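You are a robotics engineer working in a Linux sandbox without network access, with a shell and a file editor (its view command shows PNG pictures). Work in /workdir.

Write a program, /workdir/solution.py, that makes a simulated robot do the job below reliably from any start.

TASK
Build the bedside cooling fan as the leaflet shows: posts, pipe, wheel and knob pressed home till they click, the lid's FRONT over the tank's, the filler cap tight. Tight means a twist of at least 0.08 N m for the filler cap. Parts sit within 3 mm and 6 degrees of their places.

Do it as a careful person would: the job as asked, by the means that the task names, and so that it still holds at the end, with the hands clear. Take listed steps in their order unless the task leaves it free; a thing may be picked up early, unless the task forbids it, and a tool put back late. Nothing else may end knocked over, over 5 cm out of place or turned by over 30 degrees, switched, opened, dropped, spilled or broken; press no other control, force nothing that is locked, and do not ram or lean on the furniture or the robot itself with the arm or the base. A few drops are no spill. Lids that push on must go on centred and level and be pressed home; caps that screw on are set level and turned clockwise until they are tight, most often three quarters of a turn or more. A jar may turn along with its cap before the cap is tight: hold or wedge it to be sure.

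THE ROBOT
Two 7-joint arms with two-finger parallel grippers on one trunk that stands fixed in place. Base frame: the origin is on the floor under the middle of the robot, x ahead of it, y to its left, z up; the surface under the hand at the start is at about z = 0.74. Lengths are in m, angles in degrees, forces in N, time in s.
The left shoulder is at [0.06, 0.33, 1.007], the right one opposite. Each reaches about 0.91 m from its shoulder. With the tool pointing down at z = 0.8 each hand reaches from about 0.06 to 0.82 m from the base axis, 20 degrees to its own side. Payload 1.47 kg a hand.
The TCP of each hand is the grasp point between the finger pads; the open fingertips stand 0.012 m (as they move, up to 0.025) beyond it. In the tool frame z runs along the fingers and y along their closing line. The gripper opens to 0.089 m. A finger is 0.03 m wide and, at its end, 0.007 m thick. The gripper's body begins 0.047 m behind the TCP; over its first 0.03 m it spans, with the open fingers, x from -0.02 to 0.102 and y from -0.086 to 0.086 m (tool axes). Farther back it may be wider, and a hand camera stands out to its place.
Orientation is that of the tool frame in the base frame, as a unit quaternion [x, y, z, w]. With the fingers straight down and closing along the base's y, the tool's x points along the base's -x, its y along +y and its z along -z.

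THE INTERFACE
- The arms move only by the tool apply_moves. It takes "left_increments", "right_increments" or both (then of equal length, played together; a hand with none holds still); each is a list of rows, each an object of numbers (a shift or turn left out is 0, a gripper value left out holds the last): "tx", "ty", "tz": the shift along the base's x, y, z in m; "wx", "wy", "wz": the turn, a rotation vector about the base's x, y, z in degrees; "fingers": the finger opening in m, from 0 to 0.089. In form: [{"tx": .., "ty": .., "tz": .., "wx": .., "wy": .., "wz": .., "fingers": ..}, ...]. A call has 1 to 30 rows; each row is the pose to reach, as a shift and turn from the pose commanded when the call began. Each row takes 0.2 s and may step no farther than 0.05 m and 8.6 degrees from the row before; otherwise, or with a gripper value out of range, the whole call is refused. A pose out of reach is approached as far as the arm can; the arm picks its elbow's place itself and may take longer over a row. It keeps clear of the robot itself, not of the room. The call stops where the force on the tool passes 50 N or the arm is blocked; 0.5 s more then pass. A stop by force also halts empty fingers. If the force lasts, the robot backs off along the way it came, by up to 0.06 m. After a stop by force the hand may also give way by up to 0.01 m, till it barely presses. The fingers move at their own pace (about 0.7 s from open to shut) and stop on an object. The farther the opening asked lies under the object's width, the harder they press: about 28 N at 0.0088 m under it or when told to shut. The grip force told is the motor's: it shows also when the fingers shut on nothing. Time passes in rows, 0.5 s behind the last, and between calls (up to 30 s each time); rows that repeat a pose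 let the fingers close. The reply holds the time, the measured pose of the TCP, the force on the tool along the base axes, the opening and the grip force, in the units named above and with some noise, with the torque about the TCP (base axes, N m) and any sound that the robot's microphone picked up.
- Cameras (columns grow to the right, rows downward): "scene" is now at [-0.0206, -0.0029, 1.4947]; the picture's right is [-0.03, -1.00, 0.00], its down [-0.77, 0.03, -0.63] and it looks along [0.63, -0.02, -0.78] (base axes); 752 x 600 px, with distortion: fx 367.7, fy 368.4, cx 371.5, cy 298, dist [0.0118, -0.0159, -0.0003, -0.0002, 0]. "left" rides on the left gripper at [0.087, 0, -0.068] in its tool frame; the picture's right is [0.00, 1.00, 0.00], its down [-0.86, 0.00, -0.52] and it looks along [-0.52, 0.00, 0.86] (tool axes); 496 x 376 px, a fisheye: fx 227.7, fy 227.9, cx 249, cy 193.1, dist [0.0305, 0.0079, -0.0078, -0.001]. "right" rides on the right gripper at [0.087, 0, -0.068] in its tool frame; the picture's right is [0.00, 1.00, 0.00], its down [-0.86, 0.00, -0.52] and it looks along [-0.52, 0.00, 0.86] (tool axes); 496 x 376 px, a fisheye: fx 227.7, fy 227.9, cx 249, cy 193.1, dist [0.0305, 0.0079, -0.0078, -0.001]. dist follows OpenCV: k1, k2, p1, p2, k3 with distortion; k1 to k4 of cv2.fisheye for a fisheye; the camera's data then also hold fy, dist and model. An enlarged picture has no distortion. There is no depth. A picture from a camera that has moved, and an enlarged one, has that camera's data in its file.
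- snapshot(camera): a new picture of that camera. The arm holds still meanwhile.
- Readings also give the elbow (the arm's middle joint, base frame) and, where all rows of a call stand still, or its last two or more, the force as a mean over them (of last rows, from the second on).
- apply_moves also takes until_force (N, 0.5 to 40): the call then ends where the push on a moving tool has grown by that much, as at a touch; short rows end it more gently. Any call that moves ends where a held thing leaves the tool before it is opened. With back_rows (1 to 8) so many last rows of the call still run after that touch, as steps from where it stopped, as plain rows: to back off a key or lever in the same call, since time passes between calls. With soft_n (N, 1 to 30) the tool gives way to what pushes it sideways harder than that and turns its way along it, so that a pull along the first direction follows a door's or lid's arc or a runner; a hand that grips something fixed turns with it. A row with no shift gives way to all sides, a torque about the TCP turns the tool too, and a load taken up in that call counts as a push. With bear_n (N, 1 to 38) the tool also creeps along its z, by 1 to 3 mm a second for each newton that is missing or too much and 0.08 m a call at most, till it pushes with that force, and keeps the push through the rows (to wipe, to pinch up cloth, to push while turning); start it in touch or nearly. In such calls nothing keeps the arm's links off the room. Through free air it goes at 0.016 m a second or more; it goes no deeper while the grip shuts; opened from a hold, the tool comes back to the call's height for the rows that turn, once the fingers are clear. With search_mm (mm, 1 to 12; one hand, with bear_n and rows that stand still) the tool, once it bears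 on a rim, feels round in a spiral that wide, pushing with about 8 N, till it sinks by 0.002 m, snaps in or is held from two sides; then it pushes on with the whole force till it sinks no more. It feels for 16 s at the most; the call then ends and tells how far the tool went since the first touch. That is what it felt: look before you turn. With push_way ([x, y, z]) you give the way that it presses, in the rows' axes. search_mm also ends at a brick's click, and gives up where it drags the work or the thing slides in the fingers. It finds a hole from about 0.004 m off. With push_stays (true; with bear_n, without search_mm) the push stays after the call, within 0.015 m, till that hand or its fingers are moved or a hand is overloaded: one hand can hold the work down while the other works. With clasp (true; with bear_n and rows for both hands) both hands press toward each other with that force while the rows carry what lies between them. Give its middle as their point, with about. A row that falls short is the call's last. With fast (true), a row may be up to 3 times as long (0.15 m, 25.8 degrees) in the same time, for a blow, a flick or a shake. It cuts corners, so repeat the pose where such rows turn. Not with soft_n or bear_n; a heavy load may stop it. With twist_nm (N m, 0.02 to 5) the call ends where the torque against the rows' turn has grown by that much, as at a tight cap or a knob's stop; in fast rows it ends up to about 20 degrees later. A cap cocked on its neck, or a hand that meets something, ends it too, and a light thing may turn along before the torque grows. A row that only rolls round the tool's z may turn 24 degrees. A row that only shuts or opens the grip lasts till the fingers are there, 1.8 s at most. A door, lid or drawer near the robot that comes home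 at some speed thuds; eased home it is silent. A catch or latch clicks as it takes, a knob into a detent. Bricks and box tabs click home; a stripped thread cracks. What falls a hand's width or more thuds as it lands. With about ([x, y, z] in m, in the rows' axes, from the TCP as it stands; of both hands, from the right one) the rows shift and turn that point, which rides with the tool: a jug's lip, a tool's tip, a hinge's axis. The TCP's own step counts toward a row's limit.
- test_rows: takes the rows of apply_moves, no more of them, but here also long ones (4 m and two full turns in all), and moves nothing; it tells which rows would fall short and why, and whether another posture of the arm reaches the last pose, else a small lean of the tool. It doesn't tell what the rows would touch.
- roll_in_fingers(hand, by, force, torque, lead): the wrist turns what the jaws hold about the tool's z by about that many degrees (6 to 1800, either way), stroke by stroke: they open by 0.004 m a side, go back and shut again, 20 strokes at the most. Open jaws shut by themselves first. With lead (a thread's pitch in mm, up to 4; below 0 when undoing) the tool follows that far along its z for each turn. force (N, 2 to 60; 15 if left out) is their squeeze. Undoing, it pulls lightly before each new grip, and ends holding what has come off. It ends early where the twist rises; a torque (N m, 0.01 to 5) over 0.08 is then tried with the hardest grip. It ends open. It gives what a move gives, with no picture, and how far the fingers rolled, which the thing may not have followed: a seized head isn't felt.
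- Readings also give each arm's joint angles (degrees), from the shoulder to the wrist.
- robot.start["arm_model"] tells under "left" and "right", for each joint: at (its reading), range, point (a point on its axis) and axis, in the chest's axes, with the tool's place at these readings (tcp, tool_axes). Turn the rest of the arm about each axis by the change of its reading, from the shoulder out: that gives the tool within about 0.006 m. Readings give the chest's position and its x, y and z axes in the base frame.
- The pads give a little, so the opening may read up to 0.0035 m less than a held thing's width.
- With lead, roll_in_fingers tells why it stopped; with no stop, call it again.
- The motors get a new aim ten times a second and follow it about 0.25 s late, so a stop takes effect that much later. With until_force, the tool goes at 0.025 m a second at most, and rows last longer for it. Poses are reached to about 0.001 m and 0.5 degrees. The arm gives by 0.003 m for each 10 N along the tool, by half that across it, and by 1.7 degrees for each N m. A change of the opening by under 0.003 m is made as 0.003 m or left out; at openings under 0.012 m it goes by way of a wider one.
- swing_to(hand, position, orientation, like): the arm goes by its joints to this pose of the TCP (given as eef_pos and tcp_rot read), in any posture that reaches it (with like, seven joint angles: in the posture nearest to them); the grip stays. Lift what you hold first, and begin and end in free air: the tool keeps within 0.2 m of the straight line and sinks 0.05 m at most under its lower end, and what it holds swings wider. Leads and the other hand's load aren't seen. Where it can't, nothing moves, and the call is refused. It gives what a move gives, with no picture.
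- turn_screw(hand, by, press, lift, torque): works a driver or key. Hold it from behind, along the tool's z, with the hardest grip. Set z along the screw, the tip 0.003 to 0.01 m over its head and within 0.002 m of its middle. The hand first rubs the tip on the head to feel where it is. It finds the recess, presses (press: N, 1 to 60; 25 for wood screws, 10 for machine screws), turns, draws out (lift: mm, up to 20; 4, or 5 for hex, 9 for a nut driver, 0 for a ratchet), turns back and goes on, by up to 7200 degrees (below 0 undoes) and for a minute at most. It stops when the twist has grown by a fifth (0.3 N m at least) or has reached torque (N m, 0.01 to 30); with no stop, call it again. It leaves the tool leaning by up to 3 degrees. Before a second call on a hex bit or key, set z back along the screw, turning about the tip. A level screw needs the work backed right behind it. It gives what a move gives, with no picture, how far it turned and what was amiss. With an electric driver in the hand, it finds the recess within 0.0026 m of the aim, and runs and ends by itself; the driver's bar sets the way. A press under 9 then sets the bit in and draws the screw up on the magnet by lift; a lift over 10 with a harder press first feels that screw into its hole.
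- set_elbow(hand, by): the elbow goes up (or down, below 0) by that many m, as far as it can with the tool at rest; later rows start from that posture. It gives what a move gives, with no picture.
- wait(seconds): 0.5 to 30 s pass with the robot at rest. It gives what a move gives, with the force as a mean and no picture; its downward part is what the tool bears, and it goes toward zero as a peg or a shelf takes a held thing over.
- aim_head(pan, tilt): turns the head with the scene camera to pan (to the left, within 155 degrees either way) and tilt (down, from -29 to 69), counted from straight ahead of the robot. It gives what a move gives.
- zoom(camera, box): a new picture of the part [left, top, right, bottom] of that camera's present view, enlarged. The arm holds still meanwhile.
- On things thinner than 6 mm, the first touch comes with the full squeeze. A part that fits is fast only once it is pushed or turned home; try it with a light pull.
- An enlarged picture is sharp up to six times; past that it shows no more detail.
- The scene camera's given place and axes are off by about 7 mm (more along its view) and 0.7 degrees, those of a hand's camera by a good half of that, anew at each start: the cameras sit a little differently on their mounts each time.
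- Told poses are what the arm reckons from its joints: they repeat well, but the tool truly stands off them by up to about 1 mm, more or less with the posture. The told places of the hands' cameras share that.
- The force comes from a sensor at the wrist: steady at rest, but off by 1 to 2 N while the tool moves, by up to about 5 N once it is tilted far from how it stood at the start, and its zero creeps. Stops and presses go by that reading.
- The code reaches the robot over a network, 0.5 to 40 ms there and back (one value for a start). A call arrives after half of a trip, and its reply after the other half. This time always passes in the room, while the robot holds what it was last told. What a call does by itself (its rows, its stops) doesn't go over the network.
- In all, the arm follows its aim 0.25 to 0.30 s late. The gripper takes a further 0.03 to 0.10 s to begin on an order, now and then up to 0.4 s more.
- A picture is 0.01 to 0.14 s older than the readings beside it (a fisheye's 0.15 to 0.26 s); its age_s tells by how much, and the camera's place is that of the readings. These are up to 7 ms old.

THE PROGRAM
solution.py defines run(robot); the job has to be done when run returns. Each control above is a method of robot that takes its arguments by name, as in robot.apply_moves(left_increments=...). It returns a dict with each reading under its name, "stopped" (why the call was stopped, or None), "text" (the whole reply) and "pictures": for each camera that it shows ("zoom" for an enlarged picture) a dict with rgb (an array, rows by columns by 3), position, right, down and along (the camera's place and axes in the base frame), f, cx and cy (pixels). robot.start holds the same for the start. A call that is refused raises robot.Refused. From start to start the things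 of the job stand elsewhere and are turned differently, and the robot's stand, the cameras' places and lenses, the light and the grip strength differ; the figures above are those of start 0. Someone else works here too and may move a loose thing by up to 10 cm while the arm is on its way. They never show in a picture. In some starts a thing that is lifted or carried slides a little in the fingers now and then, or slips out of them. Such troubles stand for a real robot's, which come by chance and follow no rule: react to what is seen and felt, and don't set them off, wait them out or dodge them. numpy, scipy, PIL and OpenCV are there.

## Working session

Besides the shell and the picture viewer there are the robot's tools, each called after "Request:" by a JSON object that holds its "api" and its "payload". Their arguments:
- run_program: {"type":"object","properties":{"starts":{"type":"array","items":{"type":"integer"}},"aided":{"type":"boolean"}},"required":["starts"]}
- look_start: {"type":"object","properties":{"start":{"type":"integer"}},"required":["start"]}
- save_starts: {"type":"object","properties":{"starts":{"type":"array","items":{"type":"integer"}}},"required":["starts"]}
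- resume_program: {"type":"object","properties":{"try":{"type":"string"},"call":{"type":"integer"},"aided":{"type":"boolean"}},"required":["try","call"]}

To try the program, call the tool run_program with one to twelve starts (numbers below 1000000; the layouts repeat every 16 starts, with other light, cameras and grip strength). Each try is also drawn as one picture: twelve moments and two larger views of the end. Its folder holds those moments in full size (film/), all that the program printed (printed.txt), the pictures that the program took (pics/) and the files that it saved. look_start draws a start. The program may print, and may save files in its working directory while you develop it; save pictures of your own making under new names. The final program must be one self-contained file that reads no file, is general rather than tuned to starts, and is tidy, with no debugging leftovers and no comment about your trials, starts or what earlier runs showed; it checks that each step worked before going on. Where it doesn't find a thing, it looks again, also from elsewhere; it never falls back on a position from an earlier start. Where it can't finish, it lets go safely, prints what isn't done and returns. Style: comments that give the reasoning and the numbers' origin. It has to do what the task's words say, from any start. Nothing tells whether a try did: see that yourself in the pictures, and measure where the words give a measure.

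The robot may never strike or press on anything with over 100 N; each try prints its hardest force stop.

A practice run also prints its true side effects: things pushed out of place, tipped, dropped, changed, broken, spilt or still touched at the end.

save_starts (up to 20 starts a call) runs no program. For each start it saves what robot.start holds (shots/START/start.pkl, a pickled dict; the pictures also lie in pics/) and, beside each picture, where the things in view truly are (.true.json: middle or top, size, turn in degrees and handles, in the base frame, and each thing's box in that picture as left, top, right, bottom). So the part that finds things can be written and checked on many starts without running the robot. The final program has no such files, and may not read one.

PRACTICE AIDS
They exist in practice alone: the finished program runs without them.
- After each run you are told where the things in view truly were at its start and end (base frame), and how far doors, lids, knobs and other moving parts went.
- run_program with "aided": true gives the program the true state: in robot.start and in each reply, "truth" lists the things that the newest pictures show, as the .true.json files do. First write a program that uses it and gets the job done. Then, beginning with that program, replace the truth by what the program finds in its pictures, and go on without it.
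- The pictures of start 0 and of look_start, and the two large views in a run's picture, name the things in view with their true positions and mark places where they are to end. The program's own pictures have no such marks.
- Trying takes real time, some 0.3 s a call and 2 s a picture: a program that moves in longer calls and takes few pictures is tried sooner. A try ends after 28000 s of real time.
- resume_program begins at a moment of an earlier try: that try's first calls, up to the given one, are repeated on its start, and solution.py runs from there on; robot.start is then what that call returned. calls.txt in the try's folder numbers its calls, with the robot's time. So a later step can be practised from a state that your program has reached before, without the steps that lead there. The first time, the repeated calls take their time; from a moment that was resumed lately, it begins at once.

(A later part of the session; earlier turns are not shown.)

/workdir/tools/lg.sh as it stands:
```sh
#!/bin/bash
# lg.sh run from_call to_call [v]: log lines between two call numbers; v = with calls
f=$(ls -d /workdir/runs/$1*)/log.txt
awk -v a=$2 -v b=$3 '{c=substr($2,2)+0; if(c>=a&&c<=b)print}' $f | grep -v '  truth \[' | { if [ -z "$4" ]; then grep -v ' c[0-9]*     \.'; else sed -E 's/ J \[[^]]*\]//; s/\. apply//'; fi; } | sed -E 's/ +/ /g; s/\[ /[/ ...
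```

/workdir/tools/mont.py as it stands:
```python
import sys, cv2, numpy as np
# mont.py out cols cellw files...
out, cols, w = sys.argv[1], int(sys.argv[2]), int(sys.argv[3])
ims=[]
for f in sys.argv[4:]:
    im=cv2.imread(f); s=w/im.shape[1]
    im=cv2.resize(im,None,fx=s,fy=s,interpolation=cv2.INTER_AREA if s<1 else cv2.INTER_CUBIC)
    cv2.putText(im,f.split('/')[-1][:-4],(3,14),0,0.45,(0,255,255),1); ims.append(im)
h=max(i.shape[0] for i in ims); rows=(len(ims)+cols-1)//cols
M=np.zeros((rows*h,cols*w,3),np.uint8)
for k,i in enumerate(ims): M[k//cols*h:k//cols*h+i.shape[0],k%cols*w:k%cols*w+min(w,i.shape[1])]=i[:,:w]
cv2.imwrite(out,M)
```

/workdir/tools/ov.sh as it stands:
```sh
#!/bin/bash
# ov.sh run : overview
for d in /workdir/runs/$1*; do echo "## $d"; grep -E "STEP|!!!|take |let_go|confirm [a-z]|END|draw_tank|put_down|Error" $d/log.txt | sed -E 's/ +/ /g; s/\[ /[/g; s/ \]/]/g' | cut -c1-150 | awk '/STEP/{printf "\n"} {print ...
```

```bash
cd /workdir && tools/lg.sh 012_start28 196 264 v
```

```text
 344.9 c196 l 1 [506.6 247.6 810.8] F [-0.2, -0.4, 1.5] T [-0.13, 0.06, 0.0] w 12.10 
 346.5 c197 l 5 [506.6 247.3 850.8] F [0.0, -0.3, 1.5] T [-0.13, 0.09, 0.02] w 12.10 
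 346.5 c197 deliver
 349.0 c198 l 10 [614.7 105.1 903.] F [-0.4, -0.1, 1.6] T [-0.17, 0.07, -0.02] w 12.10 
 350.1 c200 locate#75 pipe (5.0, 0, 10) L 0.51 [0.62 0.4] d [-1.69 -0.22 8.25] [0.12 5.15 -0.2] at [626.55 125.79 835.51] 0.2s
 350.1 c200 locate#76 tank (10, 10, 0) L 0.72 [0.7 0.74] d [0.25 -0.29 1.58] [-0.18 0.03 -2.04] at [594.65 104.81 741.6] 0.3s
 350.1 c200 locate#77 pump (2, 2, 0) L 0.76 [0.59 0.94] d [-1.17 -1.21 -0.34] [-0.01 0.01 -0.] at [623.84 119.78 753.42] 0.0s
 351.4 c201 l 1 [613.6 102.9 905.1] F [-0.5, -0.1, 1.5] T [-0.15, 0.06, -0.05] w 12.10 
 352.9 c202 l 5 u [613.5 102.7 886.8] F [-0.2, -0.4, 1.8] T [-0.16, 0.1, 0.01] w 12.10 
 354.0 c204 locate#78 pipe (1.5, 0, 3) L 0.48 [0.65 0.31] d [-0.16 -0.32 -0.73] [0.06 -3.15 -0.05] at [625.28 121.2 822.64] 0.1s
 354.0 c204 locate#79 tank (3, 3, 0) L 0.71 [0.69 0.74] d [0.2 0.57 1.55] [-0.01 0.27 0.06] at [594.67 105.36 741.6] 0.1s
 354.0 c204 locate#80 pump (2, 2, 0) L 0.79 [0.59 0.98] d [-0.28 -0.14 -0.15] [0.01 0. -0.] at [623.61 120.2 753.19] 0.0s
 355.1 c205 l 1 [613.3 102.7 883.8] F [-0.1, -0.2, 1.8] T [-0.19, 0.11, 0.0] w 12.10 
 357.1 c206 l 19 u [614.2 103.2 875.7] F [-0.5, 0.3, 2.5] T [-0.13, 0.06, -0.04] w 12.10 in row 7 (left hand): TOUCH 
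 358.3 c207 l 14 u [613.7 103.4 876.2] F [-0.2, 0.1, 2.9] T [-0.11, 0.05, -0.02] w 12.10 in row 4 (left hand): TOUCH 
 358.3 c207 press 38 11.30
 360.0 c208 l 2 [612. 103.3 871.5] F [-0.2, 0.2, 1.3] T [-0.14, 0.04, -0.04] w 12.10 
 360.9 c209 l 2 [610.9 104.2 867.4] F [0.8, -0.1, 3.6] T [-0.08, -0.03, 0.01] w 12.10 
 361.9 c210 l 2 [610.3 104.4 866.8] F [1.6, -0.1, 9.5] T [-0.01, -0.12, -0.02] w 12.10 
 362.8 c211 l 2 [609.8 103.9 866.6] F [1.4, 0.4, 16.9] T [0.15, -0.2, -0.04] w 12.10 
 363.7 c212 l 2 [609.5 104.1 866.2] F [1.4, 0.3, 23.6] T [0.26, -0.26, -0.04] w 12.10 
 364.6 c213 l 2 [608.8 104.4 865.3] F [2.0, -0.2, 30.0] T [0.28, -0.21, -0.01] w 12.10 {'heard': 'snap'}
 365.6 c214 l 2 [608.3 104.5 865.2] F [1.7, -0.4, 37.4] T [0.35, -0.24, -0.04] w 12.10 
 366.5 c215 l 2 [608.5 104.7 864.8] F [1.6, -0.3, 39.9] T [0.45, -0.28, -0.04] w 12.10 
 367.6 c216 l 3 [610.2 105.4 865.8] F [2.6, 0.3, 2.3] T [-0.01, -0.3, -0.07] w 12.10 
 367.6 c216 let_go pipe foot in seat [-3.38 2. -1.89] 
 368.6 c217 l 1 [608.9 104.2 865.] F [-0.2, 0.0, 1.6] T [-0.17, 0.07, -0.02] w 17.60 
 370.9 c218 l 5 [589.5 71.3 887.5] F [-0.3, 0.1, 1.7] T [-0.18, 0.08, -0.04] w 17.60 
 370.9 c218 confirm
 371.8 c219 l 2 [578. 53.6 901.3] F [-0.5, 0.1, 1.5] T [-0.15, 0.06, -0.05] w 88.70 
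 372.9 c221 locate#81 tank (6, 6, 0) L 0.73 [0.67 0.79] d [-0.23 0.06 0.62] [0.03 0.21 1.61] at [594.33 105.15 740.66] 0.3s
 372.9 c221 locate#82 pump (2, 2, 0) L 0.76 [0.54 0.98] d [1.65 5.13 0.4] [-0.02 -0. 0.01] at [624.48 125.91 752.69] 0.0s
 372.9 c221 locate#83 pipe (4, 4, 0) L 0.47 [0.65 0.29] d [-1.4 -1.59 0.04] [0.08 -0.1 -0.] at [623.33 124.38 802.73] 0.0s
 372.9 c221 confirm pipe 0.4692225 [-0.9 -1.8 0.03] [0.08 -0.1 -0.] 
 372.9 c221 === STEP wheel real 378
 378.8 c222 l 19 [554. 322.3 1100.1] F [-0.7, -0.3, 1.6] T [-0.09, -0.09, -0.05] w 88.70 
 383.1 c223 l 19 [332.5 557.9 1100.] F [0.1, 0.0, 0.7] T [-0.01, 0.0, 0.0] w 88.70 
 383.8 c224 . swing l 0 [332.5 558. 1100.1] F [-0.2, 0.1, 0.6] T [-0.02, -0.03, -0.01] w 88.70 
 387.7 c225 r 16 [601.1 -294.3 1100.1] F [0.0, 0.2, -0.2] T [-0.02, 0.01, -0.01] w 88.40 
 391.4 c226 r 16 [634.5 -88.2 874.8] F [-0.1, -0.1, -0.2] T [0.01, 0.0, 0.0] w 88.40 
 392.6 c228 locate#84 wheel (25, 25, 0) L 0.76 [0.87 0.65] d [-0.88 -1.32 -0.19] [-0.07 -0.03 -0.] at [646.57 -81.88 739.81] 0.1s
 392.6 c228 locate#85 wheel (4, 4, 0) L 0.76 [0.87 0.65] d [-0.02 0.04 -0.19] [-0.07 -0.03 -0.] at [646.57 -81.88 739.81] 0.1s
 392.6 c228 take wheel right merit 1.85 lean 10.00 [-2.33 0. 66.21]
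 394.2 c229 r 3 [634.6 -88.3 875.] F [0.0, 0.0, -0.1] T [-0.01, 0.0, 0.0] w 71.60 
 395.1 c230 r 2 [637.6 -87.6 850.5] F [0.1, 0.1, 0.0] T [-0.02, 0.02, 0.0] w 71.60 
 395.8 c231 r 1 [637.1 -86.2 849.9] F [-0.4, 0.0, 0.0] T [0.0, -0.04, 0.0] w 71.60 
 396.6 c232 r 1 [637.1 -87.2 849.9] F [-0.4, 0.0, -0.2] T [-0.01, -0.05, -0.01] w 71.60 
 397.3 c233 r 1 [638.1 -86.9 851.] F [0.2, 0.0, 0.0] T [-0.01, 0.04, 0.0] w 71.60 
 400.2 c234 r 12 u [645.1 -82.6 805.6] F [-0.3, -0.2, -0.4] T [0.02, -0.04, 0.0] w 71.60 
 400.9 c235 r 1 [644.1 -82.9 805.8] F [-0.2, -0.1, -0.3] T [0.0, -0.02, -0.01] w 71.60 
 402.4 c236 r 1 [644. -83.3 806.] F [-0.3, 0.1, -0.3] T [-0.02, -0.06, -0.01] w 58.00 
 403.9 c237 r 5 [644.5 -83.9 846.] F [0.2, -0.1, -0.6] T [0.0, 0.02, -0.01] w 58.00 
 403.9 c237 deliver
 407.1 c238 r 13 [566.3 110.5 974.3] F [-0.1, 0.2, -0.7] T [-0.03, 0.0, 0.01] w 58.00 
 408.2 c240 locate#86 wheel (5.0, 0, 10) L 0.59 [0.74 0.45] d [0.72 0.38 -1.08] [-0.23 0.18 -0.04] at [568.52 112.62 909.28] 0.2s
 408.2 c240 locate#87 tank (10, 10, 0) L 0.78 [0.7 0.87] d [-0.68 -1.05 -0.11] [0.02 0.06 0.07] at [593.6 104.1 739.9] 0.3s
 408.2 c240 locate#88 motor (2, 2, 0) L 0.91 [0.83 1.] d [0.83 2.84 0.05] [0.01 0. -0.] at [568.29 113.59 769.99] 0.0s
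 409.5 c241 r 1 [566.3 111.7 974.1] F [0.2, 0.1, -0.7] T [-0.01, 0.04, 0.0] w 58.00 
 414.0 c242 r 20 u [566.6 112.1 895.7] F [-0.2, 0.0, -0.4] T [-0.01, -0.02, -0.01] w 58.00 
 415.1 c244 locate#89 wheel (1.5, 0, 3) L 0.68 [0.78 0.57] d [0.24 -0.16 -0.32] [0.3 0.08 0.05] at [568.61 114.58 829.83] 0.1s
 415.1 c244 locate#90 tank (3, 3, 0) L 0.68 [0.67 0.69] d [-2.25 -3.27 -0.26] [0.23 -0.25 -0.72] at [591.49 101.22 739.65] 0.1s
 415.1 c244 locate#91 motor (2, 2, 0) L 0.00 [0. 0.] d [-2. -2. 0.] [0. 0. 0.] at [564.15 108.91 769.63] 0.0s
 416.1 c245 r 1 [561. 105.6 893.] F [-0.3, 0.2, -0.5] T [-0.04, -0.03, -0.01] w 58.00 
 416.9 c246 r 1 [561.8 107.2 892.3] F [-0.1, -0.1, -0.6] T [0.02, -0.02, 0.0] w 58.00 
 418.5 c247 r 20 u [562.5 108.1 888.9] F [0.1, -0.3, 0.0] T [0.06, -0.01, 0.01] w 58.00 in row 6 (right hand): TOUCH 
 419.7 c248 r 18 u [561.9 107.6 888.9] F [-0.3, 0.0, -0.2] T [-0.03, -0.04, 0.0] w 58.00 in row 4 (right hand): TOUCH 
 420.6 c249 r 1 [563.3 107. 892.4] F [-0.3, 0.3, -0.7] T [-0.04, -0.05, -0.01] w 58.00 
 421.3 c250 r 1 [562.5 105.8 893.3] F [0.1, -0.1, -0.4] T [0.01, 0.02, -0.01] w 58.00 
 422.0 c251 r 1 [562.8 106.2 893.4] F [0.0, -0.1, -0.7] T [0.03, -0.01, 0.0] w 58.00 
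 424.9 c252 r 20 u [563.4 107.2 877.5] F [0.4, 0.2, 0.3] T [0.03, 0.0, 0.01] w 58.00 in row 12 (right hand): TOUCH 
 426.2 c253 r 12 u [563.6 107.2 877.4] F [0.1, 0.2, 0.4] T [0.03, -0.05, 0.0] w 58.00 in row 4 (right hand): TOUCH 
 426.2 c253 press 38 5.61
 427.1 c254 r 2 [563.4 106.7 877.3] F [0.2, 0.8, 5.6] T [-0.01, 0.02, -0.01] w 58.00 
 428.1 c255 r 2 [562.8 106.3 877.3] F [1.7, 1.6, 10.2] T [0.0, -0.04, -0.02] w 58.00 
 429.0 c256 r 2 [562.9 106.3 877.1] F [1.7, 1.8, 15.6] T [-0.01, -0.02, -0.02] w 58.00 
 429.9 c257 r 2 [563.4 106.7 876.4] F [1.4, 1.4, 19.7] T [0.05, -0.12, -0.02] w 58.00 
 430.9 c258 r 2 [562.2 105.5 869.6] F [2.8, 2.5, 17.6] T [0.08, -0.09, -0.01] w 58.00 
 432.0 c259 r 3 [562.4 105.1 870.1] F [1.8, 1.6, 1.0] T [0.15, -0.13, -0.01] w 58.00 
 432.0 c259 let_go wheel foot in seat [1.54 -0.28 -4.66] 
 433.4 c260 r 1 [562. 104.9 869.4] F [-0.1, 0.3, 0.0] T [-0.05, -0.01, -0.01] w 64.10 
 434.9 c261 r 5 [556.1 99.8 913.9] F [0.3, 0.3, -0.2] T [-0.05, 0.04, -0.01] w 64.10 
 434.9 c261 confirm
 435.9 c262 r 2 [553.5 96.1 937.6] F [-0.5, 0.1, -0.3] T [-0.02, -0.08, -0.02] w 88.70 
 437.0 c264 locate#92 tank (6, 6, 0) L 0.78 [0.64 0.91] d [1.88 3.68 0.52] [-0.09 -0.12 1.13] at [593.59 104.55 740.5] 0.3s
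 437.0 c264 locate#93 motor (2, 2, 0) L 0.00 [0. 0.] d [-2. -2. 0.] [0. 0. 0.] at [564.17 109.88 770.5] 0.0s
 437.0 c264 locate#94 wheel (4, 4, 0) L 0.60 [0.8 0.4] d [3.15 0.25 1.42] [0.29 0.03 0.] at [567.22 110.34 810.93] 0.1s
 437.0 c264 confirm wheel 0.5993015 [2.55 1.87 1.42] [0.29 0.03 0.] 
 437.0 c264 === STEP pad real 449
 437.0 c264 draw_tank_near
 437.0 c264 survey
```

```bash
cd /workdir && head -3 runs/012_start28/calls.txt | cut -c1-300; grep -i -n "click\|sound\|heard" runs/012_start28/calls.txt | cut -c1-300| head; python3 - <<'E'
import pickle
L=pickle.load(open('runs/008_start18/log.pkl','rb'))
r=[l for l in L if l.get('r')][3]['r']
print(r.keys()); print(r.get('text'))
E
```

```text
1 3.8 s swing_to
2 7.5 s swing_to
3 7.5 s zoom
dict_keys(['stopped', 'text', 'clock', 'left_eef_pos', 'left_tcp_rot', 'left_contact_force', 'left_mean force', 'left_wrist_torque', 'left_width', 'left_grasp_force', 'left_joint angles', 'left_elbow', 'right_eef_pos', 'right_tcp_rot', 'right_contact_force', 'right_mean force', 'right_wrist_torque', 'right_width', 'right_grasp_force', 'right_joint angles', 'right_elbow', 'chest position', 'chest axes', 'head pan, tilt'])
clock: 11.9
left_eef_pos: [0.6106, 0.1282, 0.9194]
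left_tcp_rot: [0.939, -0.165, 0.298, 0.05]
left_contact_force: [-0.1, 0.1, -0.1]
left_mean force: [0.08, 0.06, -0.06]
left_wrist_torque: [0.02, -0.01, 0.02]
left_width: 0.0889
left_grasp_force: 0.1
left_joint angles: [-7.6, 11.0, 25.5, 128.8, -24.1, 6.6, 19.3]
left_elbow: [0.1639, 0.3211, 1.2861]
right_eef_pos: [0.33, -0.5601, 1.0999]
right_tcp_rot: [0.938, -0.346, 0.001, 0.002]
right_contact_force: [-0.1, 0.0, 0.0]
right_mean force: [0.03, 0.02, 0.03]
right_wrist_torque: [0.01, -0.02, 0.0]
right_width: 0.0889
right_grasp_force: 0.1
right_joint angles: [-39.7, -23.7, -0.5, 118.3, -0.4, 85.3, 0.4]
right_elbow: [0.0061, -0.286, 1.2961]
chest position: [0.0001, 0.0003, 1.0072]
chest axes: [[1.0, 0.0, 0.0], [0.0, 1.0, 0.0], [0.0, 0.0, 1.0]]
head pan, tilt: [2.4, 49.1]
```

```bash
cd /workdir
grep -h heard runs/012*/log.txt | cut -c1-60; tools/lg.sh 012_start17 198 268 v | grep -v " l 1 \| r 1 "; cd runs/012_start28; python3 ../../tools/mont.py ../../tmp/a.png 4 400 v075* v076* v078* v083* v086* v088* v090* v094*
```

```text
 350.7 c214     . apply l 2  [678.8 119.  857.1] F [1.0, -0.
 422.3 c262     . apply r 2  [616.2  83.9 867.6] F [2.2, 1.7
 364.6 c213     . apply l 2  [608.8 104.4 865.3] F [2.0, -0.
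 333.4 c198 l 30 [679.6 119.4 894.5] F [0.6, -0.9, 0.5] T [0.13, 0.03, -0.05] w 12.00 
 334.6 c200 locate#59 pipe (5.0, 0, 10) L 0.41 [0.63 0.19] d [-2.26 -0.31 11.29] [0.05 -0.72 -0.09] at [673.55 88.24 836.3] 0.2s
 334.6 c200 locate#60 tank (10, 10, 0) L 0.68 [0.67 0.69] d [0.71 -2.71 -0.62] [-0.01 -0.09 -1.54] at [647.23 78.9 739.37] 0.2s
 334.6 c200 locate#61 pump (2, 2, 0) L 0.77 [0.62 0.92] d [0.43 0.23 -0.06] [0.01 0.02 0.] at [676.68 97.25 751.45] 0.0s
 337.4 c202 l 5 u [680.7 116.8 878.1] F [0.7, -0.9, 0.9] T [0.17, 0.02, -0.07] w 12.00 
 338.6 c204 locate#62 pipe (1.5, 0, 3) L 0.42 [0.66 0.17] d [-0.2 -0.14 1.29] [0.02 -1.85 -0.04] at [675.96 94.29 820.77] 0.1s
 338.6 c204 locate#63 tank (3, 3, 0) L 0.77 [0.7 0.84] d [0.36 2.67 0.41] [0.11 0.07 0.76] at [647.57 81.51 740.42] 0.1s
 338.6 c204 locate#64 pump (2, 2, 0) L 0.77 [0.66 0.88] d [-0.02 -1.55 -0.11] [-0.01 0. 0.] at [676.79 98.67 752.35] 0.0s
 342.3 c207 l 19 u [681.9 118.1 869.9] F [0.5, -0.8, 1.3] T [0.18, 0.03, -0.08] w 12.00 in row 7 (left hand): TOUCH 
 344.6 c208 l 16 u [681.8 117.9 861.1] F [0.7, -0.7, 2.1] T [0.16, 0.02, -0.1] w 12.00 in row 9 (left hand): TOUCH 
 345.8 c209 l 11 u [681.7 117.9 861.] F [0.6, -0.6, 2.4] T [0.17, 0.01, -0.07] w 12.00 in row 4 (left hand): TOUCH 
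 345.8 c209 press 38 4.28
 346.8 c210 l 2 [680.7 118.6 860.5] F [1.0, -0.7, 7.7] T [-0.01, 0.02, -0.08] w 12.00 
 347.8 c211 l 2 [680.3 118.8 860.3] F [0.7, -0.5, 14.3] T [-0.1, 0.06, -0.05] w 12.00 
 348.7 c212 l 2 [680. 118.6 860.] F [0.7, -0.4, 19.4] T [-0.17, 0.12, -0.08] w 12.00 
 349.7 c213 l 2 [679.4 118.3 858.3] F [0.0, -0.5, 24.4] T [-0.23, 0.12, -0.04] w 12.00 
 350.7 c214 l 2 [678.8 119. 857.1] F [1.0, -0.8, 29.9] T [-0.3, 0.24, -0.08] w 12.00 {'heard': 'snap'}
 351.7 c215 l 2 [678.4 119.2 856.8] F [1.5, -0.6, 35.1] T [-0.41, 0.25, -0.09] w 12.00 
 352.6 c216 l 2 [677.8 118.4 855.5] F [1.5, -0.7, 38.9] T [-0.53, 0.27, -0.05] w 12.00 
 353.8 c217 l 3 [677.6 117.4 856.6] F [1.3, -1.9, 3.3] T [-0.04, -0.02, -0.08] w 12.00 
 353.8 c217 let_go pipe foot in seat [-2.31 -2.27 -2.99] 
 356.4 c219 l 5 [685.3 161.1 866.7] F [0.5, -0.7, 0.4] T [0.11, 0.02, -0.06] w 17.50 
 356.4 c219 confirm
 357.3 c220 l 2 [690.4 184.3 873.2] F [0.9, -0.9, 1.1] T [0.2, 0.02, -0.11] w 88.80 
 358.5 c222 locate#65 tank (6, 6, 0) L 0.80 [0.73 0.87] d [-0.64 -1.29 0.06] [0.1 -0.04 2.31] at [647.05 79.88 740.05] 0.3s
 358.5 c222 locate#66 pump (2, 2, 0) L 0.81 [0.7 0.92] d [-1.63 -0.55 0.05] [0. 0.01 0.] at [673.91 97.65 752.09] 0.0s
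 358.5 c222 locate#67 pipe (4, 4, 0) L 0.47 [0.67 0.28] d [0.57 3.7 0.21] [-0.5 0.08 0.] at [674.41 100.85 802.3] 0.0s
 358.5 c222 confirm pipe 0.47477716 [-0.87 3.23 0.2] [-0.5 0.08 0.] 
 358.5 c222 === STEP wheel real 367
 364.2 c223 l 19 [586.7 403.1 1099.8] F [0.1, -0.9, 0.2] T [0.14, 0.04, 0.02] w 88.80 
 368.4 c224 l 18 [331.9 557.7 1100.4] F [0.4, -0.5, -0.1] T [0.08, 0.07, 0.01] w 88.80 
 369.2 c225 . swing l 0 [332.3 557.8 1100.3] F [0.1, -0.3, 0.0] T [0.05, 0.02, 0.01] w 88.80 
 373.9 c226 r 16 [607.4 -296.5 1099.4] F [-0.5, 0.2, 0.2] T [-0.03, -0.05, 0.0] w 88.80 
 378.4 c227 r 16 [645.1 -85.2 874.8] F [-0.4, 0.9, 0.1] T [-0.14, -0.05, -0.03] w 88.80 
 379.6 c229 locate#68 wheel (25, 25, 0) L 0.73 [0.85 0.6] d [-2.06 -1.48 -0.98] [0.02 -0.13 -0.] at [661.93 -76.92 739.02] 0.2s
 379.6 c229 locate#69 wheel (4, 4, 0) L 0.73 [0.85 0.6] d [-0.07 -0.01 -0.98] [0.01 -0.14 0.] at [661.93 -76.93 739.02] 0.1s
 379.6 c229 take wheel right merit 1.80 lean 15.00 [-3.74 0. 66.95]
 381.3 c230 r 3 [643.1 -88.5 873.8] F [-0.3, 0.4, -0.1] T [-0.06, -0.04, -0.01] w 72.00 
 382.3 c231 r 2 [647.8 -83.6 849.5] F [-0.3, 0.5, -0.1] T [-0.08, -0.05, -0.01] w 72.00 
 386.0 c233 r 12 u [658.9 -79.1 806.6] F [0.1, 0.4, 0.0] T [-0.08, 0.01, 0.0] w 72.00 
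 390.1 c236 r 5 [658.1 -78.9 845.5] F [0.4, 0.5, -0.8] T [-0.07, 0.06, -0.01] w 56.40 
 390.1 c236 deliver
 392.9 c237 r 11 [616.6 82.9 975.4] F [0.3, 0.6, -0.6] T [-0.07, 0.03, -0.01] w 56.40 
 394.0 c239 locate#70 wheel (5.0, 0, 10) L 0.59 [0.7 0.47] d [-1.29 1.33 0.16] [-0.02 0.35 0.] at [620.09 83.55 907.99] 0.3s
 394.0 c239 locate#71 tank (10, 10, 0) L 0.84 [0.75 0.94] d [-0.34 1.96 -0.83] [-0.73 -0.31 -0.87] at [646.91 81.38 739.17] 0.2s
 394.0 c239 locate#72 motor (2, 2, 0) L 0.90 [0.81 0.99] d [2.79 2.2 0.03] [0.01 0. 0.] at [622.93 88.53 769.] 0.1s
 400.2 c241 r 20 u [620.4 88.9 895.5] F [0.0, 0.5, -0.4] T [-0.08, 0.02, -0.02] w 56.40 
 401.3 c243 locate#73 wheel (1.5, 0, 3) L 0.63 [0.73 0.53] d [0.35 -0.11 -0.38] [-0.01 0.1 -0.] at [623.29 89.37 828.8] 0.1s
 401.3 c243 locate#74 tank (3, 3, 0) L 0.80 [0.65 0.94] d [-0.64 0.59 -1.11] [-0.48 -0.16 -0.45] at [646.37 81.64 738.9] 0.1s
 401.3 c243 locate#75 motor (2, 2, 0) L 0.00 [0. 0.] d [-2. -2. 0.] [0. 0. 0.] at [620.51 86.86 768.81] 0.0s
 406.6 c248 r 20 u [618. 86.4 886.4] F [0.0, 0.7, -0.2] T [-0.14, -0.04, -0.03] w 56.40 in row 7 (right hand): TOUCH 
 407.9 c249 r 16 u [618.3 86. 886.4] F [0.1, -0.3, 0.4] T [-0.05, -0.04, -0.02] w 56.40 in row 3 (right hand): TOUCH 
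 412.8 c254 r 20 u [619.2 86.3 886.4] F [-0.4, 0.6, -0.5] T [-0.09, -0.05, -0.03] w 56.40 in row 7 (right hand): TOUCH 
 415.1 c255 r 16 u [619.5 86.6 877.3] F [-0.4, 0.0, 0.4] T [-0.08, -0.08, -0.02] w 56.40 in row 9 (right hand): TOUCH 
 416.5 c256 r 12 u [619.1 86.4 877.2] F [-0.7, -0.3, 0.9] T [-0.07, -0.09, -0.02] w 56.40 in row 4 (right hand): TOUCH 
 416.5 c256 press 38 5.28
 417.5 c257 r 2 [619.1 86.1 877.1] F [-0.3, -0.1, 5.6] T [-0.01, -0.2, -0.03] w 56.40 
 418.4 c258 r 2 [619. 86. 876.8] F [-1.5, -0.5, 10.8] T [-0.03, -0.15, -0.04] w 56.40 
 419.4 c259 r 2 [618.5 85.7 876.7] F [-1.8, -1.4, 15.2] T [-0.03, -0.14, -0.03] w 56.40 
 420.4 c260 r 2 [617.3 85.2 876.3] F [-0.6, -0.9, 19.2] T [0.02, -0.19, -0.02] w 56.40 
 421.4 c261 r 2 [617.3 85.2 875.8] F [-0.7, -1.6, 23.9] T [-0.04, -0.17, -0.01] w 56.40 
 422.3 c262 r 2 [616.2 83.9 867.6] F [2.2, 1.7, 20.6] T [-0.02, -0.21, -0.03] w 55.90 {'heard': 'snap'}
 423.5 c263 r 3 [616.9 84.7 868.1] F [0.9, 0.7, 2.2] T [0.03, -0.23, -0.02] w 55.90 
 423.5 c263 let_go wheel foot in seat [-1.42 -1.17 -6.82] 
 426.1 c265 r 5 [607. 77.1 911.1] F [0.0, 0.5, -0.6] T [-0.06, -0.01, -0.02] w 64.30 
 426.1 c265 confirm
 427.0 c266 r 2 [602.1 73.9 935.2] F [-0.4, 0.4, 0.0] T [-0.06, -0.05, -0.02] w 88.80 
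 428.2 c268 locate#76 tank (6, 6, 0) L 0.78 [0.65 0.9] d [0.69 -0.27 -0.57] [0.04 -0.14 -0.11] at [647.18 81.43 739.4] 0.2s
 428.2 c268 locate#77 motor (2, 2, 0) L 0.00 [0. 0.] d [-2. -2. 0.] [0. 0. 0.] at [619.34 84.42 769.37] 0.0s
 428.2 c268 locate#78 wheel (4, 4, 0) L 0.57 [0.77 0.37] d [0.67 1.2 0.33] [0.52 -0.19 0.] at [620.02 85.88 808.7] 0.1s
 428.2 c268 confirm wheel 0.5681882 [1.48 0.78 0.33] [0.52 -0.19 0.] 
 428.2 c268 === STEP pad real 451
 428.2 c268 draw_tank_near
 428.2 c268 survey
```

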